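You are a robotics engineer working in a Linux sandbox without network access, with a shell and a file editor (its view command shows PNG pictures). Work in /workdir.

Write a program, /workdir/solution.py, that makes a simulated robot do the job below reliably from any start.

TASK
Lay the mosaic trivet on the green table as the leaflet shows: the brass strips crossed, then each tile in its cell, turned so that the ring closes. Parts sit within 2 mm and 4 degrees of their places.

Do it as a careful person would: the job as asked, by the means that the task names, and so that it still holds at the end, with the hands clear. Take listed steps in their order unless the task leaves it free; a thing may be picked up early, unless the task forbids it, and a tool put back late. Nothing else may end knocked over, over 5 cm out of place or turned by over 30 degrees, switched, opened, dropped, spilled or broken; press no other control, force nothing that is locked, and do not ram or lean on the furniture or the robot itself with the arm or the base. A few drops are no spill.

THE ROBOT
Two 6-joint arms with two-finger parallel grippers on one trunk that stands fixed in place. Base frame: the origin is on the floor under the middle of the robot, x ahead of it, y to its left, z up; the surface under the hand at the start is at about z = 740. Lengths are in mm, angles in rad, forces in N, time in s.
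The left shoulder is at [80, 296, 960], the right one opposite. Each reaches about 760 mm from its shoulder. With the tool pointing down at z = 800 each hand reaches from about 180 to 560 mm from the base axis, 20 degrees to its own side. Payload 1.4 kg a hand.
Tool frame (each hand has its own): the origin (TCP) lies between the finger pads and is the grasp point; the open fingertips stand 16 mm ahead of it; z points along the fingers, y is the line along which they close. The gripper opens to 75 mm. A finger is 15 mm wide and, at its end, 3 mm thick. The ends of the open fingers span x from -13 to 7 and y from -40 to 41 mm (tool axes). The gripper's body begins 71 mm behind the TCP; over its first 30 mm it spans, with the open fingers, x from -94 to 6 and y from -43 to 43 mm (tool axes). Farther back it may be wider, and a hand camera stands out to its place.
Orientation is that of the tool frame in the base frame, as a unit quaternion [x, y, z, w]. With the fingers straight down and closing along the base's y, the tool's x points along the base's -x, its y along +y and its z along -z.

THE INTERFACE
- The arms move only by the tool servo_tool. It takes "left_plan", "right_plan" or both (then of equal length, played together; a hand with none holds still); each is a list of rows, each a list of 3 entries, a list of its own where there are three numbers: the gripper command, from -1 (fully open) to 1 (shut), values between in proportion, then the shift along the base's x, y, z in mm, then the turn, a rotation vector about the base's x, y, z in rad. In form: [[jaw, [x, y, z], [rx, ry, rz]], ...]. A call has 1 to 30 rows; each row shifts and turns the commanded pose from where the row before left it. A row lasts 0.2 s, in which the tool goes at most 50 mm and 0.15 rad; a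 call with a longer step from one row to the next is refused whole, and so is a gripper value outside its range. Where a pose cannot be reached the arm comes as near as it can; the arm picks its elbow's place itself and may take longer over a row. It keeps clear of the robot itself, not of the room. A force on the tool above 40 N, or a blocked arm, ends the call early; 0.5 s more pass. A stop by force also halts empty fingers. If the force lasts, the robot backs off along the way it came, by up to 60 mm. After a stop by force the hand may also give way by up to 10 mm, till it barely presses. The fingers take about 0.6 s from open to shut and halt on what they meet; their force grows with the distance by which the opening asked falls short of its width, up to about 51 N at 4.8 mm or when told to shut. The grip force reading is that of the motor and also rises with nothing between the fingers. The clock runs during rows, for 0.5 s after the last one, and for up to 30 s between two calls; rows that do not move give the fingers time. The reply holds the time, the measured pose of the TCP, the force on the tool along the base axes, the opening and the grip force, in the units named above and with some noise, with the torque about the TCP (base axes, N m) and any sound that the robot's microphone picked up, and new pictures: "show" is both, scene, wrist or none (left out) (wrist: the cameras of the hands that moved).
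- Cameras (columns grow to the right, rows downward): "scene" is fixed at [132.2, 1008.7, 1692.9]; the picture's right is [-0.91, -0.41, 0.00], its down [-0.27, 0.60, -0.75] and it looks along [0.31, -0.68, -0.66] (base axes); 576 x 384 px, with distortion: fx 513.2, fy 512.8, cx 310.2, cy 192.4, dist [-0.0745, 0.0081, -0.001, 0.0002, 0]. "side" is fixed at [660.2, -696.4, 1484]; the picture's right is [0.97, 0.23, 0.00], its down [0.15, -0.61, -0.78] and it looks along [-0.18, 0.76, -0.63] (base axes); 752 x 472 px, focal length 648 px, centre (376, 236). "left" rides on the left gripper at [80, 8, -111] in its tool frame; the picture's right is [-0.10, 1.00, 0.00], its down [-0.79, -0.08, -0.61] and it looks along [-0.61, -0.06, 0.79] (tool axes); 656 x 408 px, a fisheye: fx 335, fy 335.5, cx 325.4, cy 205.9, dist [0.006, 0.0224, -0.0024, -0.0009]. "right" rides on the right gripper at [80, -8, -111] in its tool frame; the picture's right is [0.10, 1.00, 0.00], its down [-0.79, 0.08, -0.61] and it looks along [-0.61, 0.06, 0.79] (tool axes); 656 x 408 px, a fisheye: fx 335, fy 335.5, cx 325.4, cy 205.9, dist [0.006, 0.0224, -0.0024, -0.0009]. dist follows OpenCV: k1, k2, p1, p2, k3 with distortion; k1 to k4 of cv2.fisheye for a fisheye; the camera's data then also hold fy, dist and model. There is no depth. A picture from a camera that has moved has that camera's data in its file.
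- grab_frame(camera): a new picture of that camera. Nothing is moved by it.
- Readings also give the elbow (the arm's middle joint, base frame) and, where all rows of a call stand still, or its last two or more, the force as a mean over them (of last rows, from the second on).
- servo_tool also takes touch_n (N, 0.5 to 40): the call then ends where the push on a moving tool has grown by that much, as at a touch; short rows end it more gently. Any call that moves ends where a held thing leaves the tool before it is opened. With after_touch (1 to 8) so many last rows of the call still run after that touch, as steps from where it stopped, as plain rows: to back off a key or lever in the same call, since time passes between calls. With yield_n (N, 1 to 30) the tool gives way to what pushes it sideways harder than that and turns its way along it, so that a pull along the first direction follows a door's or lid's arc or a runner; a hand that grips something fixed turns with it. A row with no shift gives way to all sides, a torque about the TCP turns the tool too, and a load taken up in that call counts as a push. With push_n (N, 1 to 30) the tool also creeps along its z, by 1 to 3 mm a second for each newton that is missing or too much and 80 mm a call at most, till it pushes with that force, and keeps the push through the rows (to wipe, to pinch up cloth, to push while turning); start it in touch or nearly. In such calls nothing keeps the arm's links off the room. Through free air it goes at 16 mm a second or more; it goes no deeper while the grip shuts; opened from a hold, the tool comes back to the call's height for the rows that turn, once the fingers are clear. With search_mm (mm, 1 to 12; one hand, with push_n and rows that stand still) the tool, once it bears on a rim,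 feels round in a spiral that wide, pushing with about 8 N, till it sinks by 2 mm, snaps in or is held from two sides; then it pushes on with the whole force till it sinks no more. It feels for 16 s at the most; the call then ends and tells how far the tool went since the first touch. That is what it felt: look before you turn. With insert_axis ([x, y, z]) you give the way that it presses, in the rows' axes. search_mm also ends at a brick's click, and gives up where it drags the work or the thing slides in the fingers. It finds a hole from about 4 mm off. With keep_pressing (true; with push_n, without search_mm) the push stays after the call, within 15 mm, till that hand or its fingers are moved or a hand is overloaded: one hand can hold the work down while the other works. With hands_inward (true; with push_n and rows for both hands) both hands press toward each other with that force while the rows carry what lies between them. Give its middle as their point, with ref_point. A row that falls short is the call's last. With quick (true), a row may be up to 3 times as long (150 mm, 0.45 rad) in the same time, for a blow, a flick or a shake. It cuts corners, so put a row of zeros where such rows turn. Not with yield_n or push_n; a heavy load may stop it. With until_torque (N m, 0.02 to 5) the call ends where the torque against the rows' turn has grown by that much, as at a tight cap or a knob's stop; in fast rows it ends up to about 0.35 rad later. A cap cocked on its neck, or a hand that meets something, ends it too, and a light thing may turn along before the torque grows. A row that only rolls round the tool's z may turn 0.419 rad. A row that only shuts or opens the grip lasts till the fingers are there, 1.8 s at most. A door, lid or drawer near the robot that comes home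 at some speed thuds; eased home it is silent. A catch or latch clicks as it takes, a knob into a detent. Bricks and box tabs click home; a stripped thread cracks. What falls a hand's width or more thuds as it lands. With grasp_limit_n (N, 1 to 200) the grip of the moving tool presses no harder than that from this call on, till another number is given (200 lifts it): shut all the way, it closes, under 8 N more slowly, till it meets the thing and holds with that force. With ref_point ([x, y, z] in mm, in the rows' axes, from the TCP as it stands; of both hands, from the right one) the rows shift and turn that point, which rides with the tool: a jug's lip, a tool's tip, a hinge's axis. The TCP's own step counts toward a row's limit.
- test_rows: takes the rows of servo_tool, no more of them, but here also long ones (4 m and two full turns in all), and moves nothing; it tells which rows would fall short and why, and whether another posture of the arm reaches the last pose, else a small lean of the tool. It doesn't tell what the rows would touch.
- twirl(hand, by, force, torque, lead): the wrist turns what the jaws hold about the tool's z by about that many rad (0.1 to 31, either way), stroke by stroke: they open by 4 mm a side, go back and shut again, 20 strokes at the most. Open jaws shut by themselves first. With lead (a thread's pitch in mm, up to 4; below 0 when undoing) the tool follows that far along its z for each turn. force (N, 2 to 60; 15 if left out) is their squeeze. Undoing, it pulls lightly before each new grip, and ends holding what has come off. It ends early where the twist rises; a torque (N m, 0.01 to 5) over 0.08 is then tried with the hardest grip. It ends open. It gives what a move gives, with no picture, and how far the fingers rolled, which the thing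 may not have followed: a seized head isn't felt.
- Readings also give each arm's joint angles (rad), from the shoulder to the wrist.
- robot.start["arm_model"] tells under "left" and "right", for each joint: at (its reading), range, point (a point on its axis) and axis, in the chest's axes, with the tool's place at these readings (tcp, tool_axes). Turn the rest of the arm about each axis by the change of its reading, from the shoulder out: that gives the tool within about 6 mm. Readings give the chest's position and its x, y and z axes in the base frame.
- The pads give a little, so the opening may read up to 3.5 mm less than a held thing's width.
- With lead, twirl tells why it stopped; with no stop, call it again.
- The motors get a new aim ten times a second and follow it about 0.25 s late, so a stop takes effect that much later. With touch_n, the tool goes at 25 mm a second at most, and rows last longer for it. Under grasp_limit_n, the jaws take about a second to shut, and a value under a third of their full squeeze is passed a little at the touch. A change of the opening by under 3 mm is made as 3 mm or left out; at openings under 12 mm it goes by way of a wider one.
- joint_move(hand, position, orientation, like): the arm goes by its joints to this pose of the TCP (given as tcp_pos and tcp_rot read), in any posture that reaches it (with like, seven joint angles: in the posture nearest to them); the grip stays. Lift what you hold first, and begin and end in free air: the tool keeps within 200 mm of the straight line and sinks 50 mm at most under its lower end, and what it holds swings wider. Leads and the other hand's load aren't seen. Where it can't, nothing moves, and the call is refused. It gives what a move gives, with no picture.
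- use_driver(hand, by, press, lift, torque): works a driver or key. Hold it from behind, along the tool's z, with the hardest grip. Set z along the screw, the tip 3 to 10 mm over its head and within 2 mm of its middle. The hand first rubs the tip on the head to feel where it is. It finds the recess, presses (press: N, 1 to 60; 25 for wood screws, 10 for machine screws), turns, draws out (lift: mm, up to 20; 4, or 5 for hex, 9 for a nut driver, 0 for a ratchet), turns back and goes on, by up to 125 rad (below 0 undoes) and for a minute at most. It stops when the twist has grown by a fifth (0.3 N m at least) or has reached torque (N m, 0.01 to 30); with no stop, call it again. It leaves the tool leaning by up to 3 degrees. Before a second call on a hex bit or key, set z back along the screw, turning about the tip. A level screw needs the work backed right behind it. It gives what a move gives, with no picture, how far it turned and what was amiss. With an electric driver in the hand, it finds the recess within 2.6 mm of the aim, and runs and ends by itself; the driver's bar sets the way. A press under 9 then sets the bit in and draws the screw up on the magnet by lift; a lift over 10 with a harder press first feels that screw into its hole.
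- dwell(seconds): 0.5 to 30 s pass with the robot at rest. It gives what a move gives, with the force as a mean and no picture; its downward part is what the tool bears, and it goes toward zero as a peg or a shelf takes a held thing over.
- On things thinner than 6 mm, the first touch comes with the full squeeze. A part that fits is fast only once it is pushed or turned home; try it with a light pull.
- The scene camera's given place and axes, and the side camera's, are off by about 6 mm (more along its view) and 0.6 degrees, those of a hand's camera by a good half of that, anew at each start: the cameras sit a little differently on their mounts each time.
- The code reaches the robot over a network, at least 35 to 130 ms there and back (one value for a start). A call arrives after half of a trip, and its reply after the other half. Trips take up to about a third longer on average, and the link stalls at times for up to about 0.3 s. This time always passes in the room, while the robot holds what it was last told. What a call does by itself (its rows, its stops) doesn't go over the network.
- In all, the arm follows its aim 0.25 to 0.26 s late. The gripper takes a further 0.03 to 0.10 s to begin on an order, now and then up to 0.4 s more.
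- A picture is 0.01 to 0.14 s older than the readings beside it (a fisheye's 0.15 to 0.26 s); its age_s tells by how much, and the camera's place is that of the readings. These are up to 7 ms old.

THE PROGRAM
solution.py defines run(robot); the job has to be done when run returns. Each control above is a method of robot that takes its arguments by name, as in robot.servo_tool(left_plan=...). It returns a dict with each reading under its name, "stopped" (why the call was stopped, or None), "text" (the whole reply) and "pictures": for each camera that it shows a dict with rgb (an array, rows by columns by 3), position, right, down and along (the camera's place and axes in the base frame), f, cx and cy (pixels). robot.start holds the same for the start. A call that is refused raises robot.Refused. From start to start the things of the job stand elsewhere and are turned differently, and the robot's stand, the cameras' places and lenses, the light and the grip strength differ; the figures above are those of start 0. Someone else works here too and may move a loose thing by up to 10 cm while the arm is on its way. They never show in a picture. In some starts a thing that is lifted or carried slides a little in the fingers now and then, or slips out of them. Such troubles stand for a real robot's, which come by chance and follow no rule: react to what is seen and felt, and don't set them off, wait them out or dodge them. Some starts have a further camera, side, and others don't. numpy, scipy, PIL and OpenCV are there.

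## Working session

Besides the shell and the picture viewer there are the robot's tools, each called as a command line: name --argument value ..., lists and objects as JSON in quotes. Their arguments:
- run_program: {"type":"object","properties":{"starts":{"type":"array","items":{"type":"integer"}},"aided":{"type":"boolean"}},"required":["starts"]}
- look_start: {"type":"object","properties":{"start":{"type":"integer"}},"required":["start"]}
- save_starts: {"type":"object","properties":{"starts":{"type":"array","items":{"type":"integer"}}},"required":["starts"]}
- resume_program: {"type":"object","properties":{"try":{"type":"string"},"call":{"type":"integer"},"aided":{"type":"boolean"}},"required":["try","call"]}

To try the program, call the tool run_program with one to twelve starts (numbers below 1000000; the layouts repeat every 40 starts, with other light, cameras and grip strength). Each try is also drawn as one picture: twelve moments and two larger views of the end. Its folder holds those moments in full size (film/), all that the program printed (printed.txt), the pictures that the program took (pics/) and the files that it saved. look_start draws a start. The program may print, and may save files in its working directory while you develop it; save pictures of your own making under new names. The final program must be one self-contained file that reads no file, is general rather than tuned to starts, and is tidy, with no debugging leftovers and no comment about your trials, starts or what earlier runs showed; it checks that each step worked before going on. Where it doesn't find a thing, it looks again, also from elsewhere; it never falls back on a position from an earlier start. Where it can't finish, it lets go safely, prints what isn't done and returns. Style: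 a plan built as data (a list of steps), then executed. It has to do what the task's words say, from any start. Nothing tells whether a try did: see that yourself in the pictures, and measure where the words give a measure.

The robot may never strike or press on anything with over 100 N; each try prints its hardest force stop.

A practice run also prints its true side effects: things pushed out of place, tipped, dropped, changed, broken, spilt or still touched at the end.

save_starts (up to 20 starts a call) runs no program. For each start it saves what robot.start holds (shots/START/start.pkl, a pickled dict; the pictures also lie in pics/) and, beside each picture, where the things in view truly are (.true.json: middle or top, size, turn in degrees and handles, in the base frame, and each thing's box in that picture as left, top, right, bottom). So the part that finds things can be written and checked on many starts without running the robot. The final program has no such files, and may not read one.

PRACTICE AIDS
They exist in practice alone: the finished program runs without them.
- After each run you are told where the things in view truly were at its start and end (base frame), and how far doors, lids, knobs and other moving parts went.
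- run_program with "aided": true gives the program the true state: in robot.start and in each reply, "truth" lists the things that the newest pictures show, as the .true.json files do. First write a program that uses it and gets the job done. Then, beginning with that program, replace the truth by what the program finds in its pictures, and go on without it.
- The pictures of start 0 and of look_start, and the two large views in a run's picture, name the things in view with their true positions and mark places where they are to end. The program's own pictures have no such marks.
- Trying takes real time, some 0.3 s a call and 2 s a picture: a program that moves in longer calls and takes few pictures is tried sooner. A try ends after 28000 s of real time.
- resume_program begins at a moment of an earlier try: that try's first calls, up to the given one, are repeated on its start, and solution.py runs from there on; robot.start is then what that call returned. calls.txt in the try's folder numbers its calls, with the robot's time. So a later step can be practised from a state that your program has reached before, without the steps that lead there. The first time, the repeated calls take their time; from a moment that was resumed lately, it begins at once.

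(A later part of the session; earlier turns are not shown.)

```bash
cd /workdir; cat src/p5_planner.py
```

```text
# ---------------------------------------------------------------------------- choosing grasps

LEANS = (-15, 0, 10, 20, 28, 35, 41, 46, 50, 53)
HOVER = 40.0
LEVEL = 0.045
EASY_REACH = 690.0
TIPS = np.array([0.0, 0.0, FINGERTIP[2], 1.0])
ARM_BEAM = pose((0, 0, 795)), np.array([192.0, 500.0, 50.0])

# A pinch lies so far back from the part's middle, with the jaws so wide, and may be askew by
# some degrees, which reaches farther. Only an exact pinch tells how the part sits in the fingers.
Pinch = namedtuple("Pinch", "back width askew exact cost leans", defaults=[LEANS])
TILE_PINCHES = (Pinch(0, 64, 0, True, 0), Pinch(12, 64, 0, True, 1),
                *(Pinch(19 - abs(askew) / 2, 75, askew, False, 2 + abs(askew) / 8) for askew in (0, -12, 12, -24, 24)))
STANDING_PINCHES = (Pinch(14, 26, 0, True, 0), Pinch(50, 26, 0, True, 1.5),
                    *(Pinch(back, 15, askew, False, 2 + abs(askew) / 10)
                      for back in (14, 50) for askew in (-15, 15, -30, 30)))
FLAT_PINCHES = (Pinch(0, 30, 0, True, 0), Pinch(50, 30, 0, False, 2),
                *(Pinch(0, 36, askew, False, 5) for askew in (-25, 25)))
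RAKE_PINCHES = (Pinch(66, 26, 0, True, 0, (35, 41)),)

# The tool's pose in the part's axes is twist @ hold before the fingers close, and hold after.
Grasp = namedtuple("Grasp", "arm hold twist width exact")
Move = namedtuple("Move", "cost grasp goal")


class Trouble(Exception):
    """A step didn't go as meant."""


def hand_points(width):
    """Points on the outside of the fingers, the gripper's body, the camera and the wrist."""
    finger = np.array([(6.3, 2.6, 16), (-5.3, 2.6, 16), (6.3, 5, 2), (-18, 2, 2), (6.3, 7.5, -11),
                       (-30, 2, -11), (6.4, 16, -31), (6.4, 24, -51), (-55, 2, -40)]) + (0, width / 2, 0)
    body = [(6, 43, -71), (-45, 43, -71), (-94, 43, -71), (-94, 14, -71), (45, 25, -100), (92, 22, -104),
            (35, 40, -167)]
    one = np.vstack([finger, body])
    return np.vstack([one, one * (1, -1, 1)])


def part_points(part):
    return np.array(list(product(np.linspace(-1, 1, 5), (-1, 1), (-1, 1)))) * part.half


def box_gaps(box, points):
    return (np.abs(apply(inverse(box[0]), points)) - box[1]).max(1)


def extent(part, direction):
    """The part's size along a direction given in its own axes."""
    return 2 * np.abs(direction[:3]) @ part.half


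def grasp_pose(height, back, lean):
    """The tool with the lowest corner of its fingertips at this height."""
    middle = height + 5.8 * abs(np.sin(np.radians(lean)))
    return hand_pose((-back, 0, middle), 0, lean) @ pose((-0.5, 0, -FINGERTIP[2]))


def lean_of(tool):
    return np.degrees(np.arccos(-tool[2, 2]))


def grasps(part, arms, only=None):
    """The ways to take hold of the part as it lies, each as a move that goes nowhere yet."""
    if isinstance(part, Tile):
        pinches, quarters, axis, height = TILE_PINCHES, range(4), UP, 0.0
    elif part.flat:
        pinches, quarters, axis, height = FLAT_PINCHES, (0, 2), UP, -STRIP_HALF[1]
    else:
        pinches, quarters, axis, height = STANDING_PINCHES, (0, 2), AHEAD, -2.0
    for arm, pinch, quarter in product(arms, only or pinches, quarters):
        side = uppermost(part.pose) @ spin(quarter * np.pi / 2)
        twist = side @ spin(np.radians(pinch.askew), axis) @ inverse(side)
        for lean in pinch.leans:
            # A leaning finger has to stay between the strips that cross the one it holds.
            back = pinch.back - (0.4 * max(lean - 15, 0) if pinch is STANDING_PINCHES[0] else 0)
            yield Move(pinch.cost + ((lean - 15) / 20) ** 2,
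                       Grasp(arm, side @ grasp_pose(height, back, lean), twist, pinch.width, pinch.exact), None)


def distance_from(arm, place):
    """How far out the arm has to reach for a place. An arm that falls short does so the more when it is stretched."""
    way = (place - arm.pivots[0])[:2]
    return max(np.linalg.norm(way), np.linalg.norm(way - 1.5 * arm.errors[6:8]))


def grip_angle(grip):
    """How far the fingers lean when the strip that they hold is level."""
    return np.degrees(np.arctan2(grip[2, 0], -grip[0, 0]) % (2 * np.pi))


def swung(grip, angle):
    """The grip after the strip has turned between the pads to this angle."""
    pads = np.array([0.5, 0, 11])
    return pose(pads) @ spin(np.radians(angle - grip_angle(grip)), LEFT) @ pose(-pads) @ grip


def sloping(foot, slope):
    """A strip that slopes down by so many degrees along the foot's x, and rests there on its end."""
    return foot @ spin(np.radians(slope), LEFT) @ pose(STRIP_HALF * (-1, 0, np.sign(90 - slope)))


def swing_poses(grip, foot, slopes, angle):
    """The tool's way while a strip that rests on its end goes from one slope to another and turns to the angle."""
    return [sloping(foot, slope) @ inverse(swung(grip, now))
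            for slope, now in np.linspace((slopes[0], grip_angle(grip)), (slopes[1], angle), 7)]


def cheapest(moves):
    return sorted((move for move in moves if move.cost < np.inf), key=lambda move: move.cost)


def unlike(moves, count):
    """The cheapest moves that differ in the arm or in the side from which it takes the part."""
    return cheapest({(move.grasp.arm, *move.grasp.hold[:3, 1].round()): move for move in moves[::-1]}.values())[:count]


class Planner:
    """Chooses arms, grasps and paths by what the arms can reach and what is in the way."""

    def __init__(self, world):
        self.world = world
        self.troubled = []

    @staticmethod
    def strain(arm, tool):
        """A cost that rises near the ends of the joints' ranges and is endless out of reach."""
        if tool[2, 2] > -0.3:
            return np.inf
        joints, miss = arm.solve(tool)
        if miss > 1:
            return np.inf
        room = np.minimum(joints - arm.limits[0], arm.limits[1] - joints)
        margins = np.where(np.arange(6) == ELBOW, 0.5, 0.2)
        return (7 * np.sum(np.maximum(1 - room / margins, 0) ** 2)
                + 0.6 * (joints[4] - np.pi / 2) ** 2 + 0.05 * joints[5] ** 2)

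    def crowding(self, tool, width, boxes):
        """A cost that rises as the hand, leaning a little more than meant, comes near anything."""
        local = hand_points(width)
        points = apply(tool @ pose(FINGERTIP) @ spin(0.05, LEFT) @ pose(-FINGERTIP), local)
        flat, tall = self.world.clutter.gaps(points, self.world.table)
        for box in boxes:
            flat = np.minimum(flat, box_gaps(box, points))
        tall = np.minimum(tall, box_gaps(ARM_BEAM, points))
        behind = FINGERTIP[2] - local[:, 2]
        flat = np.where(behind > 0, np.minimum(flat, points[:, 2] - self.world.table), flat)
        margins = 3 + 0.14 * behind
        return ((np.where(behind > 40, 12, 2) * np.clip(1 - flat / margins, 0, 3) ** 2).max()
                + 6 * np.clip(1 - tall / (margins + 12), 0, 3).max() ** 2)

    def cost(self, arm, tool, width, boxes):
        """What it costs to bring the hand down to this pose."""
        strain = self.strain(arm, tool)
        if strain < np.inf:
            strain = max(strain, self.strain(arm, pose(UP * HOVER) @ tool))
        if strain == np.inf:
            return strain
        again = sum(other is arm and np.linalg.norm(step_between(where, tool) / np.repeat([80, 0.5], 3)) < 1
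                    for other, where in self.troubled)
        return strain + self.crowding(tool, width, boxes) + 3 * again

    def picking(self, part, moves, where):
        """The moves with the cost added of picking the part up there, cheapest first."""
        boxes = self.world.boxes(part)
        if isinstance(part, Strip) and not part.flat and where[2, 3] > self.world.table + 9 and abs(where[2, 0]) < LEVEL:
            # The holder has ribs under a strip's ends.
            moves = [move for move in moves if abs((move.grasp.hold @ TIPS)[0]) < 30]
        return cheapest(Move(cost + self.cost(grasp.arm, where @ grasp.twist @ grasp.hold, grasp.width, boxes),
                             grasp, goal) for cost, grasp, goal in moves)

    def placing(self, part, moves, goals, weight=1):
        """The moves taken on to each of their arm's goals, cheapest first."""
        boxes = self.world.boxes(part)
        return cheapest(Move(cost + weight * self.cost(grasp.arm, goal @ grasp.hold,
                                                       extent(part, grasp.hold[:, 1]), boxes), grasp, goal)
                        for cost, grasp, _ in moves for goal in goals[grasp.arm])

    def seating(self, part, moves, goals):
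        """The same where the part has to fit, so that the camera needs to see it from above."""
        return cheapest(Move(cost + max(lean_of(goal @ grasp.hold) - 30, 0) ** 2 / 45, grasp, goal)
                        for cost, grasp, goal in self.placing(part, moves, goals, 2))

    def route(self, part, goals, pinches=None):
        """The next move toward the goals that each arm has, and whether it gets there or only to a better grasp."""
        arms = self.world.arms.values()
        exact = [move for move in grasps(part, goals, pinches) if move.grasp.exact]
        level = np.abs(part.pose[2, :3]).max() > 0.9995 or isinstance(part, Tile)
        direct = self.seating(part, self.picking(part, exact, part.pose), goals)[:1] if level else []
        if direct and direct[0].cost < 6:
            return direct[0], True
        firsts = unlike(self.picking(part, grasps(part, arms), part.pose), 3)
        finishes = unlike(self.seating(part, exact, goals), 3)
        staged = []
        for spot in self.free_spots(part):
            stops = self.placing(part, firsts, dict.fromkeys(arms, [spot]))
            seconds = stops and self.picking(part, finishes, spot)
            if seconds:
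                staged.append(stops[0]._replace(cost=stops[0].cost + seconds[0].cost + 2))
        best = min(direct + staged, key=lambda move: move.cost, default=None)
        if best is None:
            raise Trouble(f"the {part.name} is out of reach")
        return best, any(best is move for move in direct)

    def room(self, part, where, boxes):
        """How far the part, lying there, would be from anything else."""
        clutter, points = self.world.clutter, apply(where, part_points(part))
        return min([clutter.to_covered[clutter.grid.index(points)].min()]
                   + [(np.abs(apply(inverse(other), points)) - half)[:, :2].max(1).min() for other, half in boxes])

    def pull(self, tile):
        """The arm and the shift with which a tile that lies too far out is best drawn in, if that helps."""
        frame, pulls, nearest = self.world.frame, [], np.inf
        fixed = [(frame.pose @ wall, frame.wall_half) for wall in frame.walls] + [frame.handle()]
        least = min(self.room(tile, tile.pose, fixed) - 6, 10)
        for arm in self.world.arms.values():
            inward = unit((arm.pivots[0] - tile.pose[:3, 3]) * (1, 1, 0))
            distance = distance_from(arm, tile.pose[:3, 3])
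            run = next((run for run in range(0, 80, 10)
                        if self.room(tile, pose(inward * (run + 10)) @ tile.pose, fixed) < least), 80)
            nearest = min(nearest, distance)
            pulls.append((distance - run + 2 * max(distance - 735, 0), arm, inward * run))
        distance, arm, way = min(pulls, key=lambda pull: pull[0])
        return (arm, way) if nearest > EASY_REACH and distance < nearest - 22 else None

    def free_spots(self, part):
        """Poses for the part on bare table within easy reach."""
        world, spots = self.world, []
        boxes, lying = world.boxes(part), inverse(uppermost(part.pose))
        for x, y, yaw in product(range(270, 420, 35), range(-240, 241, 60), range(0, 360, 30)):
            where = pose((x, y, world.table + extent(part, lying[2]) / 2)) @ spin(np.radians(yaw)) @ lying
            detour = np.hypot(x - 330, y - np.clip(part.pose[1, 3], -120, 120))
            spots.append((min(self.room(part, where, boxes), 45) - 0.03 * detour, where))
        return [where for _, where in sorted(spots, key=lambda spot: -spot[0])[:72]]

    def resting_place(self, arm):
        """Where the arm can set down what it holds."""
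        part, hold = arm.held, inverse(arm.grip)
        part.pose = hand_pose((300, 0, 0), 0, 20) @ arm.grip
        part.pose[:3, 3] = arm.tool[:3, 3]
        moves = self.placing(part, [Move(0, Grasp(arm, hold, np.eye(4), 0, False), None)],
                             {arm: self.free_spots(part)})
        if not moves:
            raise Trouble(f"there is no room to set the {part.name} down")
        return moves[0].goal

    def swing_place(self, arm, slopes, angle):
        """A foot on bare table about which the arm can swing the strip that it holds."""
        boxes, best = self.world.boxes(), (np.inf, None)
        for spot in self.free_spots(arm.held):
            foot = spot @ pose(STRIP_HALF * (1, 0, -1))
            tools = swing_poses(arm.grip, foot, slopes, angle)[::6]
            best = min(best, (sum(self.cost(arm, tool, 3, boxes) for tool in tools), foot), key=lambda pair: pair[0])
        if best[1] is None:
            raise Trouble("there is no room to swing the strip")
        return best[1]

    def viewpoints(self, place, headings, best_lean):
        """Arms and poses from which a place is seen along the headings (degrees, cost), best first and unlike."""
        boxes, looks = self.world.boxes(), []
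        for arm, (yaw, extra), lean, distance in product(self.world.arms.values(), headings,
                                                         (-15, 0, 15, 30, 42), (185, 240)):
            sight = apply(arm.mount, distance * np.array([0, -np.sin(0.3), np.cos(0.3)]))
            tool = hand_pose(place, yaw, lean) @ pose(-sight)
            strain = self.strain(arm, tool)
            if strain < np.inf and not hidden_by([ARM_BEAM], (tool @ arm.mount)[:3, 3], (place - 30 * AHEAD)[None])[0]:
                looks.append((strain + self.crowding(tool, OPEN, boxes) + extra + ((lean - best_lean) / 25) ** 2
                              + (distance - 185) / 40 + np.linalg.norm((tool - arm.tool)[:3, 3]) / 300, yaw, arm, tool))
        looks.sort(key=lambda look: look[0])
        while looks and looks[0][0] < 15:
            _, yaw, arm, tool = looks[0]
            yield arm, tool
            looks = [look for look in looks if np.cos(np.radians(look[1] - yaw)) < 0.85]

    def views_of(self, part):
        """Viewpoints for a part: a strip from its side, a tile from above."""
        if isinstance(part, Tile):
            return self.viewpoints(part.pose[:3, 3], [(yaw, 0) for yaw in range(-120, 121, 40)], 5)
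        along = np.degrees(heading(part.pose))
        return self.viewpoints(part.pose[:3, 3], [(along + side * (90 + off), (off / 30) ** 2)
                                                  for side in (-1, 1) for off in (0, -25, 25, -45, 45)],
                               0 if part.flat else 28)

    def path(self, arm, goal):
        """Joint angles along a way to the goal that stays low, but clear of everything."""
        world, start = self.world, arm.tool_at(arm.joints)
        end = arm.solve(goal)[0]
        count = int(max(np.linalg.norm(goal[:3, 3] - start[:3, 3]) / 45, np.abs(end - arm.joints).max() / 0.25)) + 1
        if count == 1:
            return [end]
        local = hand_points(arm.width)
        if arm.held:
            local = np.vstack([local, apply(arm.grip, part_points(arm.held))])
        stations = []
        for share in np.linspace(0, 1, count + 1):
            seed = arm.joints + share * (end - arm.joints)
            tool = pose(start[:3, 3] + share * (goal - start)[:3, 3], arm.tool_at(seed)[:3, :3])
            points = apply(tool, local)
            near_tall = world.clutter.to_tall[world.clutter.grid.index(points)] < 25
            floor = world.table + np.where(near_tall, Clutter.tall + 20, 48)
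            stations.append((seed, tool, max((floor - points[:, 2]).max(), 0)))
        lifts = ndimage.maximum_filter1d([lift for _, _, lift in stations], 3)
        return [arm.solve(pose(UP * lift) @ tool, seed)[0] for (seed, tool, _), lift in zip(stations, lifts)] + [end]
```

```bash
cd /workdir; cat src/p6_motion.py
```

```text
# ---------------------------------------------------------------------------- moving

# A swing of each joint's command that just overcomes its friction.
TREMOR = np.array([0.011, 0.027, -0.020, 0.013, 0.014, 0.015])


class Motion:
    """Moves the arms, allowing for their soft and sticky joints, and takes their pictures."""

    def __init__(self, robot, world, planner):
        self.robot, self.world, self.planner = robot, world, planner

    def play(self, paths, stride=40.0, rest=0, show="none"):
        """Send each arm's command through its joint angles, then rest for some rows."""
        plans = {arm: arm.rows_through(aims, stride) for arm, aims in paths.items()}
        length = max(map(len, plans.values())) + rest
        for arm, rows in plans.items():
            rows += [[arm.jaw, [0, 0, 0], [0, 0, 0]]] * (length - len(rows))
        for first in range(0, length, 30):
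            reply = self.robot.servo_tool(show=show if first + 30 >= length else "none", **{
                f"{arm.hand}_plan": rows[first:first + 30] for arm, rows in plans.items()})
            for arm in self.world.arms.values():
                arm.read(reply)
            if reply["stopped"]:
                for arm in paths:
                    arm.aim, arm.adrift = arm.joints, True
                raise Trouble(reply["stopped"])
        return reply

    def pictures(self, arms):
        return self.play({arm: [] for arm in arms}, rest=1, show="wrist")["pictures"]

    def look(self, arm):
        return arm.view(self.pictures([arm])[arm.hand], arm.joints)

    def set_jaws(self, arm, width):
        jaw = 1 - 2 * width / OPEN
        if jaw != arm.jaw:
            arm.jaw = jaw
            self.play({arm: []}, rest=1)

    def park(self, arm):
        goal = hand_pose((270, 380 * arm.side, self.world.table + 200), 10 * arm.side, 0)
        if np.linalg.norm(arm.tool[:3, 3] - goal[:3, 3]) > 40:
            self.play({arm: self.planner.path(arm, goal)})

    def travel(self, arm, goal, alone=True):
        """A long move, with the other arm out of the way."""
        for other in self.world.arms.values():
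            if alone and other is not arm:
                self.park(other)
        arm.correction, arm.sag, arm.settlings = np.eye(4), arm.sag / 2, 0
        path = self.planner.path(arm, goal)
        # The more the elbow straightens, the longer the hand creeps on after the motors have stopped.
        stretch = np.ptp(1 / np.sin(np.array([arm.joints[ELBOW], path[-1][ELBOW]]) / 2))
        self.play({arm: [joints + arm.sag for joints in path]}, 30.0 if arm.held else 48.0,
                  rest=int(min(0.4 * stretch * np.linalg.norm(arm.errors[6:]), 20)))

    def glide(self, arm, legs, tail):
        """Go through nearby poses (rows, pose) with a tremor that keeps the joints from sticking."""
        aims = [arm.aim]
        for rows, target in legs:
            aims += list(np.linspace(aims[-1], arm.joints_for(target) + arm.sag, rows + 1)[1:])
        sizes = np.r_[np.ones(len(aims) - 1), np.linspace(1, 0, tail)]
        aims = aims[1:] + aims[-1:] * tail
        self.play({arm: [aim + TREMOR * size * (-1) ** row for row, (aim, size) in enumerate(zip(aims, sizes))]})
        dbg("      glide", (1000 * (arm.joints + arm.sag - aims[-1])).round(), world_step(target, arm.tool)[:3].round(1), (1000 * arm.sag).round(), level=2)  #D

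    def settle(self, arm, target):
        """Come to rest at a pose in free air, learning how far the joints hang behind their command."""
        rows = int(np.linalg.norm(world_step(arm.tool, target) * (1, 1, 1, 100, 100, 100)) / 7) + 1
        self.glide(arm, [(rows, target)], 12)
        arm.settlings += 1
        arm.sag = np.clip(arm.sag + (arm.joints_for(target) - arm.joints) / (arm.settlings + 0.8), -0.05, 0.05)

    def regain(self, arm):
        """Find out, in free air, where a stop has left the arm's command."""
        arm.sag = np.zeros(6)
        self.play({arm: [arm.aim + TREMOR * size * (-1) ** row for row, size in enumerate(np.linspace(1, 0, 12))]})
        arm.aim, arm.adrift = arm.joints, False

    def relax(self, arm):
        """Stop pushing."""
        self.play({arm: [arm.joints + arm.sag]}, 10.0)

    def shift(self, arm, way, stride=8.0):
        """Go along a straight line without tremor, with the command ahead by the joints' friction."""
        goal = arm.joints_for(pose(way) @ arm.tool)
        friction = np.sign(goal - arm.joints) * np.minimum(np.abs(goal - arm.joints), 0.45 * np.abs(TREMOR))
        self.play({arm: [arm.joints + arm.sag + friction, goal + arm.sag + friction]}, stride)

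    def touch(self, arm, target):
        """Lower the fingertips gently onto what is thought to be at the target. Tells how much higher it was."""
        def above():
            return (arm.tool @ pose(FINGERTIP) - target @ pose(FINGERTIP))[2, 3]

        self.shift(arm, -UP * (above() + 10), 2.0)
        dbg("    touch %.1f" % above(), world_step(target, arm.tool)[:3].round(1))  #D
        return above()
```

```bash
cd /workdir; cat src/p3_arm.py; cat dev/hook.py; cat dev/ex12.py; ls dev runs | head -120
```

```text
# ---------------------------------------------------------------------------- arms

HANDS = ("left", "right")
TURNING_JOINTS = [0, 1, 3, 4, 5, 6]
ELBOW = 2
DOWN = pose(axes=np.diag([-1.0, 1.0, -1.0]))
FINGERTIP = np.array([6.3, 0.0, 16.0])
OPEN = 75.0


def hand_pose(place, yaw, lean):
    """The tool at a place, heading along yaw with its fingers leaning forward (degrees)."""
    return pose(place) @ spin(np.radians(yaw)) @ spin(np.radians(lean), (0, -1, 0)) @ DOWN


class Arm:
    """An arm's geometry, its calibration and its last readings."""

    def __init__(self, start, hand):
        self.hand = hand
        self.side = 1 if hand == "left" else -1
        model = start["arm_model"][hand]
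        chest = pose(start["chest position"], squared_up(np.transpose(start["chest axes"])))
        self.rest = np.array(model["at"])[TURNING_JOINTS]
        self.limits = np.array(model["range"])[TURNING_JOINTS].T
        self.limits[0, ELBOW] = 0.4
        self.pivots = apply(chest, np.array(model["point"])[TURNING_JOINTS])
        self.axes = unit(np.array(model["axis"])[TURNING_JOINTS] @ chest[:3, :3].T)
        self.rest_tool = chest @ pose(model["tcp"], squared_up(np.transpose(model["tool_axes"])))
        self.errors = np.zeros(9)
        self.correction = np.eye(4)
        self.read(start)
        self.aim = self.joints
        self.sag = np.zeros(6)
        self.settlings = 0
        self.adrift = False
        self.jaw = -1.0
        picture = start["pictures"][hand]
        axes = squared_up(np.transpose([picture["right"], picture["down"], picture["along"]]))
        self.mount = inverse(self.reading) @ pose(picture["position"], axes)
        self.held = None
        self.grip = None

    def read(self, reply):
        self.joints = np.array(reply[f"{self.hand}_joint angles"])[TURNING_JOINTS]
        self.reading = pose(reply[f"{self.hand}_tcp_pos"],
                            Rotation.from_quat(reply[f"{self.hand}_tcp_rot"]).as_matrix())
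        self.width = reply[f"{self.hand}_width"]
        # The tool's place is read more finely than the joints are.
        tool, jacobian = self.forward(self.joints)
        weighted = jacobian.T / np.repeat([0.12, 0.0007], 3) ** 2
        self.joints += np.linalg.solve(weighted @ jacobian + np.eye(6) / 0.0006 ** 2,
                                       weighted @ world_step(tool, self.reading))

    def forward(self, joints):
        """The tool's pose at these joint angles, and how each joint shifts and turns it."""
        link = np.eye(4)
        pivots, axes = np.empty((2, 6, 3))
        for index, angle in enumerate(joints - self.rest):
            pivots[index], axes[index] = apply(link, self.pivots[index]), link[:3, :3] @ self.axes[index]
            swing = turn(self.axes[index] * angle)
            link = link @ pose(self.pivots[index] - swing @ self.pivots[index], swing)
        tool = link @ self.rest_tool
        return tool, np.vstack([np.cross(axes, tool[:3, 3] - pivots).T, axes.T])

    def calibrated(self, joints):
        """The same for joints that read so, given the errors of their zeros and of the arm's foot."""
        tool, jacobian = self.forward(joints + self.errors[:6])
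        return pose(self.errors[6:]) @ tool, jacobian

    def tool_at(self, joints):
        return self.calibrated(joints)[0]

    @property
    def tool(self):
        return self.correction @ self.tool_at(self.joints)

    def solve(self, target, seed=None):
        """Joint readings that put the tool at the target, and by how much they miss it."""
        if seed is None:
            offset = target[:3, 3] - 167 * target[:3, 2] - self.pivots[0]
            seed = np.array([self.axes[0, 2] * np.arctan2(offset[1], offset[0]), 0.7, 1.5, 0.7, 1.57, 0.0])
        joints, scale = np.clip(seed, *self.limits), np.array([1, 1, 1, 200, 200, 200.0])
        for _ in range(30):
            tool, jacobian = self.calibrated(joints)
            error, jacobian = world_step(tool, target) * scale, jacobian * scale[:, None]
            free = np.ones(6, bool)
            for _ in range(2):
                usable = jacobian * free
                step = np.linalg.solve(usable.T @ usable + 30 * np.eye(6), usable.T @ error)
                free &= np.where(step < 0, joints > self.limits[0], joints < self.limits[1])
            moved = np.clip(joints + step * min(1, 0.5 / (np.abs(step).max() + 1e-9)), *self.limits)
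            joints, change = moved, np.abs(moved - joints).max()
            if change < 1e-4:
                break
        return joints, np.linalg.norm(error)

    def joints_for(self, target):
        return self.solve(inverse(self.correction) @ target, self.joints)[0]

    def rows_through(self, aims, stride):
        """Rows that take the command through these joint angles, at most stride mm at a time."""
        rows = []
        for aim in aims:
            step = world_step(self.forward(self.aim)[0], self.forward(aim)[0])
            count = int(max(np.linalg.norm(step[:3]) / stride, np.linalg.norm(step[3:]) / 0.14)) + 1
            rows += [[self.jaw, (step[:3] / count).tolist(), (step[3:] / count).tolist()]] * count
            self.aim = aim
        return rows

    def view(self, picture, joints):
        view = View(picture, self.tool_at(joints) @ self.mount)
        view.mask_hand(self.mount, self.width)
        return view

    def find_mount(self, pictures):
        """Correct the camera's place on the hand by where the fingers show in its pictures."""
        fits = [fit(View(picture, self.mount), Fingers(self.width), np.eye(4), spread(3.5, 0.3, 0.3))
                for picture in pictures]
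        step = np.median([step_between(np.eye(4), seen.pose) for seen in fits], 0)
        self.mount = inverse(stepped(np.eye(4), step)) @ self.mount


# ======================= development hook
import pickle as _pickle, traceback as _tb, time as _time, os as _os
np.set_printoptions(suppress=True, linewidth=200, precision=1)
_LOG, _LINES, _SHOW, _FITS = [], [], None, []
def dbg(*a, level=1):
    line = "%3d " % (len(_LOG) - 1) + " ".join(str(x) for x in a)
    _LINES.append(line)
    if level == 0: print(line)
def dbg_step(a, b, axes=None):
    s = world_step(a, b)
    R = (a if axes is None else axes)[:3, :3]
    return "%s %s" % ((s[:3] @ R).round(1), np.degrees(s[3:] @ R).round(1))
def dbg_world(w):
    dbg("strips", [t.pose[:3, 3].round().tolist() for t in w.strips])
    dbg("tiles", {c: t.pose[:3, 3].round().tolist() if t.pose is not None else None for c, t in w.tiles.items()})
    dbg("errors", [(a.errors * np.r_[[1000] * 6, 1, 1, 1]).round() for a in w.arms.values()])
def show(view, body, seen, boxes, name):
    shape = outline(view, body, seen.pose, boxes)
    if len(shape.pixels):
        o, f = nearest_edges(view, shape, 1.5)
        _FITS.append((len(_LOG) - 1, name, shape.pixels.astype(np.float32), f & (np.abs(o) < .9)))
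def shot(job, arm):
    job.motion.play({arm: []}, rest=1, show="both")
class _Logged:
    def __init__(s, robot):
        s.robot, s.start, s.Refused = robot, robot.start, robot.Refused
        s.note("start", {}, robot.start)
    def note(s, name, k, r):
        r = dict(r)
        r["pictures"] = {c: {**p, "rgb": cv2.imencode(".png", np.asarray(p["rgb"]), [cv2.IMWRITE_PNG_COMPRESSION, 1])[1]} for c, p in (r.get("pictures") or {}).items()}
        _LOG.append((name, k, r))
    def __getattr__(s, name):
        def call(**k):
            r = getattr(s.robot, name)(**k)
            for p in (r.get("pictures") or {}).values(): p["_n"] = len(_LOG)
            s.note(name, k, r)
            if r.get("stopped"): dbg("STOPPED", r["stopped"][:150], level=0)
            for key in r:
                if "sound" in key or "heard" in key: dbg("SOUND", r[key], level=0)
            return r
        return call
_run = run
def run(robot):
    t0 = _time.process_time()
    try:
        _run(_Logged(robot))
    except Exception:
        print(_tb.format_exc()[-700:]); _LINES.append(_tb.format_exc())
    finally:
        print("calls", len(_LOG), "pictures", sum(len(l[2]["pictures"]) for l in _LOG), "cpu %.0f" % (_time.process_time() - t0))
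        open("trace.txt", "w").write("\n".join(_LINES) + "\n")
        _pickle.dump(_LOG, open("log.pkl", "wb")); _pickle.dump(_FITS, open("fits.pkl", "wb")); _pickle.dump(_FITARGS, open("fitargs.pkl", "wb"))
_FITARGS = []
def dbg_fit(view, body, expected, covariance, boxes, best):
    import sys as _s
    kind = ("frame", [(getattr(p, "colour", None), p.seat) for p in body.parts]) if isinstance(body, Frame) else ("tile", body.colour) if isinstance(body, Tile) else ("strip", None) if isinstance(body, Strip) else None
    f = _s._getframe(2); names = [f.f_code.co_name, f.f_back and f.f_back.f_code.co_name]
    if kind and getattr(view, "origin", None): _FITARGS.append(dict(origin=view.origin, eye=view.eye.copy(), kind=kind, expected=expected, cov=covariance, boxes=list(boxes), by=names, best=tuple(best)))
_view0 = Arm.view
def _view(self, picture, joints):
    v = _view0(self, picture, joints); v.origin = (picture.get("_n"), self.hand, self.mount, self.width); return v
Arm.view = _view
def _run(robot):
    job=Job(robot); dbg("STEP",PLAN[0].name); print(job.survey(),job.gather_tiles(0)); job.leave()
dev:
base.py
bench.py
cal.pkl
cal2.pkl
cam.py
ed.py
ex1.py
ex10.py
ex11.py
ex12.py
ex2.py
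ex3.py
ex4.py
ex5.py
ex6.py
ex7.py
ex8.py
ex9.py
fing.pkl
fing.py
fing2.py
fit0.py
fit1.pkl
fit1.py
forces.py
gaps.py
hook.py
lagdata.py
lay.py
lib.py
mont.py
pics.py
pics2.py
poses005.pkl
relief.py
replay.py
sv.py
t.py
t10.py
t11.py
t12.py
t13.py
t14.py
t15.py
t16.py
t17.py
t18.py
t2.py
t20.py
t21.py
t22.py
t23.py
t24.py
t25.py
t26.py
t27.py
t28.py
t3.py
t30.py
t31.py
t32.py
t33.py
t34.py
t4.py
t5.py
t6.py
t7.py
t8.py
t9.py
top.py
truth.py
v1.py
v2.py
world.py

runs:
003_start7
004_start0
005_start18
006_start0
007_start0
008_start18
009_start0
009_start12
009_start16
009_start19
009_start20
009_start23
009_start25
009_start26
009_start5
009_start7
010_start0
011_start0
012_start0
013_start0
014_start0
015_start0
015_start1
015_start2
015_start3
016_start0
016_start1
016_start2
016_start3
017_start17
017_start19
017_start20
017_start7
018_start20
019_start20
020_start6
021_start6
022_start13
022_start15
022_start26
022_start7
023_start15
023_start26
```

```bash
cd /workdir; cat src/p4_world.py
```

```text
# ---------------------------------------------------------------------------- finding things

ZERO_SPREAD = np.array([0.015, 0.03, 0.04, 0.06, 0.025, 0.045])
PLAY_SPREAD = np.array([0.005, 0.003, 0.004, 0.004, 0.005, 0.007])


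class Grid:
    """A lattice over the table, for pictures redrawn as if seen from straight above."""

    def __init__(self, step, low=(130, -620), high=(880, 560)):
        self.step, self.low = step, np.array(low, float)
        self.places = np.stack(np.meshgrid(*(np.arange(a, b, step) for a, b in zip(low, high)),
                                           indexing="ij"), 2)

    def points(self, height):
        return np.dstack([self.places, np.full(self.places.shape[:2], height)])

    def index(self, points):
        cells = np.round((points[..., :2] - self.low) / self.step).astype(int)
        return tuple(np.clip(cells[..., axis], 0, self.places.shape[axis] - 1) for axis in range(2))

    def stencil(self, radius, angle):
        """Coordinates, in axes turned by the angle, of the lattice points round a centre."""
        span = np.arange(-round(radius / self.step), round(radius / self.step) + 1) * self.step
        x, y = np.meshgrid(span, span, indexing="ij")
        return x * np.cos(angle) + y * np.sin(angle), y * np.cos(angle) - x * np.sin(angle)

    def peaks(self, scores, angles, least, apart):
        """Local maxima over place and angle as (score, x, y, angle), best first."""
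        best = np.max(scores, 0)
        tops = (best > least) & (best == ndimage.maximum_filter(best, round(2 * apart / self.step) + 1))
        return sorted(((best[i, j], *self.places[i, j], angles[np.argmax([s[i, j] for s in scores])])
                       for i, j in np.argwhere(tops)), reverse=True)


def correlate(image, kernel):
    return cv2.filter2D(image, -1, kernel.astype(np.float32), borderType=cv2.BORDER_CONSTANT)


def frame_candidates(view, table):
    """Places where the picture shows a dark square ring of the frame's size."""
    grid, angles = Grid(4), np.radians(np.arange(-45, 45, 5))
    pixels = view.project(grid.points(table + CORK_HEIGHT + WALL_HEIGHT - 2))
    clear = sample(view.clear, pixels)
    dark = sample((view.rgb.max(2) < 0.55 * TABLE_COLOUR[1]).astype(np.float32), pixels) * clear
    dark = cv2.GaussianBlur(dark, (0, 0), 0.8)
    scores = []
    for angle in angles:
        radius = np.max(np.abs(grid.stencil(148, angle)), 0)
        ring, beside = np.abs(radius - 84) < 5, np.abs(np.abs(radius - 84) - 17) < 4
        scores.append(correlate(dark, ring / ring.sum() - beside / beside.sum()))
    return grid.peaks(scores, angles, 0.25, 40)[:2]


def quarter_toward(square, other):
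    """The whole quarter turns that bring a square's heading nearest to another's."""
    return spin(np.pi / 2 * round((heading(other) - heading(square)) / (np.pi / 2)))


def handle_evidence(view, frame):
    """How much each of the frame's four sides seems to carry the ring handle."""
    around = np.linspace(-2, 2, 16)
    circle = np.c_[np.cos(around), np.sin(around), np.zeros(16)]
    evidence = []
    for quarter in range(4):
        middle = frame @ spin(quarter * np.pi / 2) @ pose((HANDLE_MIDDLE, 0, WALL_HEIGHT - 2))
        pixels = view.project(apply(middle, [circle * (HANDLE_RADIUS + more) for more in (-4, 12)]))
        ring, outside = sample(view.look("dark"), pixels)
        clear = sample(view.clear, pixels).min(0) > 0.99
        evidence.append((np.tanh(ring - outside) * clear).sum())
    return np.array(evidence)


def tile_candidates(view, table, grid, patterns=PATTERNS):
    """Places where a tile's pattern shows, as (score, pattern, pose)."""
    pixels = view.project(grid.points(table + 2 * TILE_HALF[2]))
    clear = sample(view.clear, pixels)
    light = np.minimum(sample(cv2.GaussianBlur(view.rgb.min(2), (0, 0), 0.8), pixels), 220) * clear
    scores, angles = {pattern: [] for pattern in patterns}, {pattern: [] for pattern in patterns}
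    for angle in np.radians(np.arange(0, 90, 15)):
        x, y = grid.stencil(35, angle)
        inside = np.maximum(np.abs(x), np.abs(y)) < 24
        mean, square, seen = (correlate(image, inside / inside.sum()) for image in (light, light ** 2, clear))
        scale = (seen > 0.9) / np.sqrt((np.maximum(square - mean ** 2, 0) + 150) * inside.sum())
        for pattern in patterns:
            white = cv2.GaussianBlur(np.kron(stones(pattern), np.ones((4, 4))), (0, 0), 1.5)
            kernel = ndimage.map_coordinates(white, 25.5 - 4 * np.array([x, y]) / STONE, order=1, mode="nearest")
            kernel = (kernel - kernel[inside].mean()) * inside
            for quarter in range(1 if pattern == "centre" else 4):
                scores[pattern].append(correlate(light, np.rot90(kernel, quarter) / np.linalg.norm(kernel)) * scale)
                angles[pattern].append(angle + quarter * np.pi / 2)
    found = [(score, pattern, pose((x, y, table + TILE_HALF[2])) @ spin(angle)) for pattern in patterns
             for score, x, y, angle in grid.peaks(scores[pattern], angles[pattern], 0.66, 14)]
    return sorted(found, key=lambda candidate: -candidate[0])


def tile_colour(view, pattern, where):
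    """The tile with this pattern whose colour is nearest to what shows there, and how far off that is."""
    plain = ndimage.binary_erosion(~stones(pattern), border_value=pattern == "centre")
    points = np.array([((6 - row) * STONE, (6 - column) * STONE, TILE_HALF[2])
                       for row, column in np.argwhere(plain)])
    seen = np.median(sample(view.rgb, view.project(apply(where, points))[None])[0], 0)
    distances = {}
    for name, (its_pattern, _, colour) in TILES.items():
        if its_pattern == pattern:
            # Light scales a colour, and sheen adds white to it.
            mix = np.c_[colour, np.full(3, 100.0)]
            amounts = np.linalg.solve(mix.T @ mix + np.diag([600, 400]), mix.T @ seen + (600, 0))
            distances[name] = np.sqrt(np.sum((mix @ amounts - seen) ** 2) + 600 * (amounts[0] - 1) ** 2
                                      + 400 * min(amounts[1], 0) ** 2 * 9)
    name = min(distances, key=distances.get)
    return name, distances[name]


def strip_candidates(views, table, grid):
    """Places where the pictures show a brass line of a strip's length, as (score, pose)."""
    points = grid.points(table + 9)
    total, weight = np.zeros((2, *points.shape[:2]), np.float32)
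    for view in views:
        pixels, way = view.project(points), view.eye[:3, 3] - points
        share = sample(view.clear, pixels) * (200 * way[..., 2] / (way ** 2).sum(2)) ** 4
        total += share * np.clip(sample(view.look("brass"), pixels) - 0.6, 0, 1.5)
        weight += share
    brass = total / (weight + 1e-4)
    angles = np.radians(np.arange(-90, 90, 3))
    scores = []
    for angle in angles:
        x, y = grid.stencil(96, angle)
        line = np.clip(4 - np.abs(y), 0, 2) * (np.abs(x) < 82)
        ends = (np.abs(y) < 4) * (np.abs(np.abs(x) - 90) < 4)
        flanks = [(np.abs(side * y - 13) < 3) * (np.abs(x) < 82) for side in (-1, 1)]
        middle = correlate(brass, line / line.sum() - 0.1 * ends / ends.sum())
        scores.append(middle - np.maximum(*(correlate(brass, flank / flank.sum()) for flank in flanks)))
    found = []
    for score, x, y, angle in grid.peaks(scores, angles, 0.2, 10):
        where = pose((x, y, table + 9)) @ spin(angle)
        line = apply(where, np.outer(np.linspace(-80, 80, 17), (1, 0, 0)))
        shared = [(np.abs(apply(inverse(other), line)[:, :2]) < (88, 9)).all(1).sum() for _, other in found]
        if max(shared, default=0) < 6:
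            found.append((score, where))
    return found


def strip_fit(view, seed, table, boxes, flat):
    """The best fit near the seed of a strip that lies flat or stands on edge, on the table or on something."""
    way, lying = seed[:3, 3] - view.eye[:3, 3], spin(flat * np.pi / 2, AHEAD)
    best = Fit(seed, None, 0.0, 0.0)
    for height, slope in ((1.5, 2), (14, 5), (23.5, 2)) if flat else ((5, 2), (13, 2), (13, 6)):
        where = pose(seed[:3, 3] + way / way[2] * (table + height - seed[2, 3])) @ spin(heading(seed)) @ lying
        doubt = np.diag(np.r_[12, 5, 2.5, np.radians([2, slope, 2.5])] ** 2)
        seen = fit(view, Strip(where), where, in_axes(doubt, lying[:3, :3]), boxes)
        best = max(best, seen, key=lambda other: other.support)
        if not 0.25 < best.support < 0.9 and height > 10:
            break
    return best


def telling(view, seed):
    """How well a picture shows a strip, and whether it lies flat or stands."""
    line = apply(seed, np.outer(np.linspace(-80, 80, 17), AHEAD))
    eye = apply(inverse(seed), view.eye[:3, 3])
    aside, above = np.abs(unit(eye[1:]))
    return sample(view.clear, view.project(line)[None]).mean() ** 2 * (0.4 + abs(above - aside)) / (eye @ eye)


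def notch_evidence(view, where):
    """Above zero if the strip's notches show toward its z, below zero if they show opposite."""
    face = np.sign(apply(inverse(where), view.eye[:3, 3])[1]) * STRIP_HALF[1]
    along = np.arange(-54, 54, 0.5)
    strengths = []
    for side in (1, -1):
        points = np.stack(np.broadcast_arrays(along, face, side * np.array([[2.0], [3.0], [4.0]])), 2)
        colours = sample(view.rgb, view.project(apply(where, points))).mean(0)
        odd = np.linalg.norm(colours - ndimage.median_filter(colours, (41, 1), mode="nearest"), axis=1)
        both = np.sqrt(np.prod(ndimage.uniform_filter1d(odd, 6).reshape(2, -1), 0))
        strengths.append(both[np.abs(along[:len(both)] + PITCH / 2) < 3].max() + 4)
    return np.log(strengths[0] / strengths[1])


class Clutter:
    """Whatever else is on the table. Dark patches count as flat, all others as tall."""
    flat, tall = 12.0, 100.0

    def __init__(self):
        self.grid = Grid(6)
        self.bare = np.zeros(self.grid.places.shape[:2], bool)
        self.darkness = np.zeros(self.bare.shape)
        self.to_covered = self.to_tall = self.to_edge = np.full(self.bare.shape, np.inf)

    def note(self, view, table):
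        soft = cv2.GaussianBlur(view.rgb, (0, 0), 1.2)
        red, green, blue = np.moveaxis(soft, 2, 0)
        rough = np.linalg.norm(cv2.morphologyEx(np.log(soft + 30), cv2.MORPH_GRADIENT, np.ones((3, 3))), axis=2)
        bare = ((green > red) & (green < 1.4 * red) & (green > blue) & (green < 1.5 * blue)
                & (green > 50) & (rough < 0.075) & (view.clear > 0))
        labels, _ = ndimage.label(ndimage.binary_opening(bare, iterations=3))
        bare = (labels > 0) & (np.bincount(labels.ravel()) > 1500)[labels]
        dark = (soft.max(2) < 115) & (np.ptp(soft, axis=2) < 0.4 * soft.max(2)) & (red < 1.2 * blue)
        layers = np.dstack([bare, view.clear * (dark - 0.4)]).astype(np.float32)
        bare, darkness = np.moveaxis(sample(layers, view.project(self.grid.points(table))), 2, 0)
        self.bare |= bare > 0.99
        self.darkness += darkness

    def redraw(self, known):
        """Leave out the known things (pose, half size) and work out the distances to the rest."""
        for where, half in known:
            local = apply(inverse(where), self.grid.points(where[2, 3]))
            self.bare |= (np.abs(local) < half + 7).all(2)
        labels, _ = ndimage.label(self.bare)
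        top = np.argwhere(labels == np.argmax(np.bincount(labels[self.bare])))
        beyond = cv2.fillConvexPoly(np.ones(labels.shape, np.uint8), cv2.convexHull(top[:, ::-1].astype(np.int32)), 0)
        covered = ndimage.binary_opening(~self.bare, iterations=2)
        tall = ndimage.binary_opening(covered & (self.darkness <= 0), iterations=2)
        tall &= self.grid.places[..., 0] > 210
        self.to_covered, self.to_tall, self.to_edge = (
            self.grid.step * (ndimage.distance_transform_edt(~area) - ndimage.distance_transform_edt(area))
            for area in (covered, tall, beyond > 0))

    def gaps(self, points, table):
        """How far each point is from the flat things and from the tall ones."""
        cells, heights = self.grid.index(points), points[..., 2] - table
        return (np.maximum(self.to_covered[cells], heights - self.flat),
                np.maximum(self.to_tall[cells] - 10, heights - self.tall))


class World:
    """What is known of the table, the frame and the parts, and the arms' calibration."""

    def __init__(self, start):
        self.arms = {hand: Arm(start, hand) for hand in HANDS}
        self.table = 740.0
        self.frame = Frame()
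        self.tiles = {colour: Tile(colour) for colour in TILES}
        self.strips = []
        self.clutter = Clutter()
        self.covariance = self.first_covariance()

    def first_covariance(self):
        """Doubt about each arm's errors and the frame's pose. Mid-table, a tool's place reads nearly true."""
        blocks = []
        for arm in self.arms.values():
            jacobian = arm.calibrated(arm.solve(hand_pose((450, 260 * arm.side, 860), 0, 0))[0])[1]
            causes = np.diag(np.r_[ZERO_SPREAD, 7, 7, 6])
            causes[6:, :6] = -jacobian[:3] * ZERO_SPREAD
            blocks.append(causes @ causes.T)
        return block_diag(*blocks, spread(40, 0.1, 10, height=2))

    def loose_parts(self):
        held = [arm.held for arm in self.arms.values()]
        return [part for part in [*self.tiles.values(), *self.strips]
                if part.pose is not None and part not in self.frame.parts and part not in held]

    def boxes(self, without=None):
        """Everything known that can hide something else or be in its way."""
        return ([(self.frame.pose @ where, half) for where, half in self.frame.boxes()]
                + [(part.pose, part.half) for part in self.loose_parts() if part is not without])

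    def redraw_clutter(self):
        self.clutter.redraw([(self.frame.pose, np.full(3, WALL_OUTER)), self.frame.handle()] + self.boxes())

    def frame_sensitivity(self, arm, joints):
        """How the frame's apparent pose depends on the filter's state, and its scatter from joint play."""
        tool, jacobian = arm.calibrated(joints)
        lever, axes = self.frame.pose[:3, 3] - tool[:3, 3], self.frame.pose[:3, :3]
        by_joints = -np.vstack([axes.T @ (jacobian[:3] + np.cross(jacobian[3:].T, lever).T),
                                axes.T @ jacobian[3:]])
        by_arm = np.c_[by_joints, np.vstack([-axes.T, np.zeros((3, 3))])]
        sensitivity = np.hstack([by_arm * (hand == arm.hand) for hand in HANDS] + [np.eye(6)])
        return sensitivity, by_joints * PLAY_SPREAD ** 2 @ by_joints.T + spread(0.5, 0.1, 0.1)

    def calibrate(self, arm, joints, view, seen):
        """Take in a fit of the frame: refine the joint offsets and the frame's pose, and place the camera."""
        sensitivity, scatter = self.frame_sensitivity(arm, joints)
        expected = sensitivity @ self.covariance @ sensitivity.T + scatter
        weight = seen.information @ np.linalg.inv(expected @ seen.information + np.eye(6))
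        gain = self.covariance @ sensitivity.T @ weight
        surprise = step_between(self.frame.pose, seen.pose)
        dbg("    frame sup %.2f vis %.2f chi %.1f" % (seen.support, seen.visible, surprise @ weight @ surprise))  #D
        if surprise @ weight @ surprise > 25:
            return False
        change = gain @ surprise
        self.covariance = self.covariance - gain @ sensitivity @ self.covariance
        self.covariance = (self.covariance + self.covariance.T) / 2
        for index, hand in enumerate(HANDS):
            self.arms[hand].errors = self.arms[hand].errors + change[9 * index:9 * index + 9]
        apparent = stepped(self.frame.pose, expected @ weight @ surprise)
        self.frame.pose = stepped(self.frame.pose, change[18:])
        self.table = self.frame.pose[2, 3] - CORK_HEIGHT
        view.eye = self.frame.pose @ inverse(apparent) @ view.eye
        return True

    def sight_frame(self, arm, joints, view, boxes=(), doubt=0.0, least=(0.55, 0.12)):
        """Fit the frame where it is expected and calibrate on it. Tells whether it was there."""
        sensitivity, scatter = self.frame_sensitivity(arm, joints)
        expected = sensitivity @ self.covariance @ sensitivity.T + 2 * scatter + doubt
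        seen = fit(view, self.frame, self.frame.pose, expected, boxes)
        show(view, self.frame, seen, boxes, "frame")  #D
        if seen.support < least[0] or seen.visible < least[1]:
            return False
        self.covariance[18:, 18:] += doubt
        return self.calibrate(arm, joints, view, seen)

    def frame_fits(self, shots):
        """Each arm's best fit of the frame, wherever that is, in its pictures (arm, joints, view)."""
        body, fits = Frame(), []
        for shot in shots:
            view = shot[2]
            for _, x, y, angle in frame_candidates(view, self.table)[:2]:
                where = pose((x, y, self.table + CORK_HEIGHT)) @ spin(angle)
                seen = fit(view, body, where, spread(7, 4, 3, 14))
                distance = np.linalg.norm((view.eye - seen.pose)[:3, 3])
                if seen.support > 0.65 and seen.visible > 0.25:
                    fits.append((seen.support ** 3 * seen.visible ** 0.3 / distance ** 0.5, seen, shot))
                    break
        best = {}
        for _, seen, shot in sorted(fits, key=lambda entry: -entry[0]):
            best.setdefault(shot[0], (inverse(shot[2].eye) @ seen.pose, seen, shot))
        return list(best.values())

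    def find_frame(self, shots):
        """Find the frame and its handle, and calibrate the arms on it. Tells whether it was found."""
        fits = self.frame_fits(shots)
        if not fits:
            return False
        first, known = fits[0][1].pose, self.frame.pose is not None
        first = first @ quarter_toward(first, self.frame.pose if known else first)
        self.frame.pose = pose((*first[:2, 3], self.table + CORK_HEIGHT)) @ spin(heading(first))
        for _ in range(1 if known else 2):
            fresh = self.first_covariance()
            self.covariance = block_diag(self.covariance[:18, :18], fresh[18:, 18:]) if known else fresh
            for local, seen, (arm, joints, view) in fits:
                view.eye = arm.tool_at(joints) @ arm.mount
                quarter = quarter_toward(view.eye @ local, self.frame.pose)
                self.calibrate(arm, joints, view, Fit(
                    view.eye @ local @ quarter, in_axes(seen.information, quarter[:3, :3]), 1, 1))
        placed = {}
        for arm, joints, view in sorted(shots, key=lambda shot: np.linalg.norm((shot[2].eye - first)[:3, 3])):
            view.eye = arm.tool_at(joints) @ arm.mount
            if self.sight_frame(arm, joints, view, least=(0.7, 0.25)):
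                placed[view] = inverse(self.frame.pose) @ view.eye
        for arm, joints, view in shots:
            view.eye = self.frame.pose @ placed[view] if view in placed else arm.tool_at(joints) @ arm.mount
        evidence = sum((handle_evidence(view, self.frame.pose) for view in placed), np.zeros(4))
        quarter = spin(np.argmax(evidence) * np.pi / 2)
        self.frame.pose = self.frame.pose @ quarter
        axes = block_diag(np.eye(18), quarter[:3, :3], quarter[:3, :3])
        self.covariance = axes.T @ self.covariance @ axes
        dbg("frame", len(placed), self.frame.pose[:3, 3], np.degrees(heading(self.frame.pose)), evidence)  #D
        return evidence.max() > 5

    def find_tiles(self, views, height):
        """Look all over the pictures for the tiles whose place isn't known, lying so high over the table."""
        wanted, best = {colour: tile for colour, tile in self.tiles.items() if tile.pose is None}, {}
        patterns = {tile.pattern for tile in wanted.values()}
        doubt = spread(3, 6, 5, 5) if height else spread(2.5, 1, 5, 3)
        for view in views if wanted else ():
            eye, taken = view.eye[:3, 3], []
            grid = Grid(2.5, eye[:2] - 260, eye[:2] + 340)
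            for _, pattern, where in tile_candidates(view, self.table + height, grid, patterns)[:14]:
                colour, mismatch = tile_colour(view, pattern, where)
                if colour not in wanted or mismatch > 35 or any(
                        np.linalg.norm(other - where[:3, 3]) < 40 for other in taken):
                    continue
                seen = fit(view, wanted[colour], where, doubt, self.boxes())
                merit = seen.support * seen.visible / np.sqrt(np.linalg.norm(seen.pose[:3, 3] - eye))
                if seen.support > 0.58 and merit > best.get(colour, (0, None))[0]:
                    best[colour] = merit, seen.pose
                if seen.support > 0.58:
                    taken.append(seen.pose[:3, 3])
        for colour, (_, where) in best.items():
            wanted[colour].pose = where

    def find_strips(self, views):
        """Look for the strips that aren't seated yet."""
        found = []
        for score, seed in strip_candidates(views, self.table, Grid(2, (150, -600), (820, 500)))[:14]:
            line = apply(seed, np.outer(np.linspace(-85, 85, 18), AHEAD))
            cells = self.clutter.grid.index(line)
            seated = any(np.abs(apply(inverse(self.frame.pose @ part.seat), line)[:, 1]).max() < 14
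                         for part in self.frame.parts if isinstance(part, Strip))
            if seated or np.median(self.clutter.to_edge[cells]) < 20:
                continue
            shown = sorted(views, key=lambda view: -telling(view, seed))[:2]
            ways = [[strip_fit(view, seed, self.table, self.boxes(), flat) for view in shown] for flat in (False, True)]
            seen = max(max(ways, key=lambda fits: sum(seen.support for seen in fits)),
                       key=lambda seen: seen.support * seen.visible ** 0.3)
            merit = score * seen.support ** 3 * (0.3 + np.mean(self.clutter.to_tall[cells] > 6))
            dbg("  strip?", "%.2f %.2f %.2f" % (merit, score, seen.support), seen.pose[:3, 3], [[round(100 * f.support) for f in w] for w in ways])  #D
            if seen.support > 0.7 and merit > 0.15:
                found.append((merit, seen.pose))
        missing = 4 - sum(isinstance(part, Strip) for part in self.frame.parts)
        self.strips = [Strip(where) for _, where in sorted(found, key=lambda pair: -pair[0])[:missing]]

    def find_parts(self, views):
        """Find every part that isn't seated, and map the rest of what is on the table."""
        self.strips = []
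        for tile in self.tiles.values():
            if tile not in self.frame.parts:
                tile.pose = None
        for height in (0, CORK_HEIGHT, CORK_HEIGHT + WALL_HEIGHT):
            self.find_tiles(views, height)
        self.clutter = Clutter()
        for view in views:
            self.clutter.note(view, self.table)
        self.redraw_clutter()
        self.find_strips(views)
```

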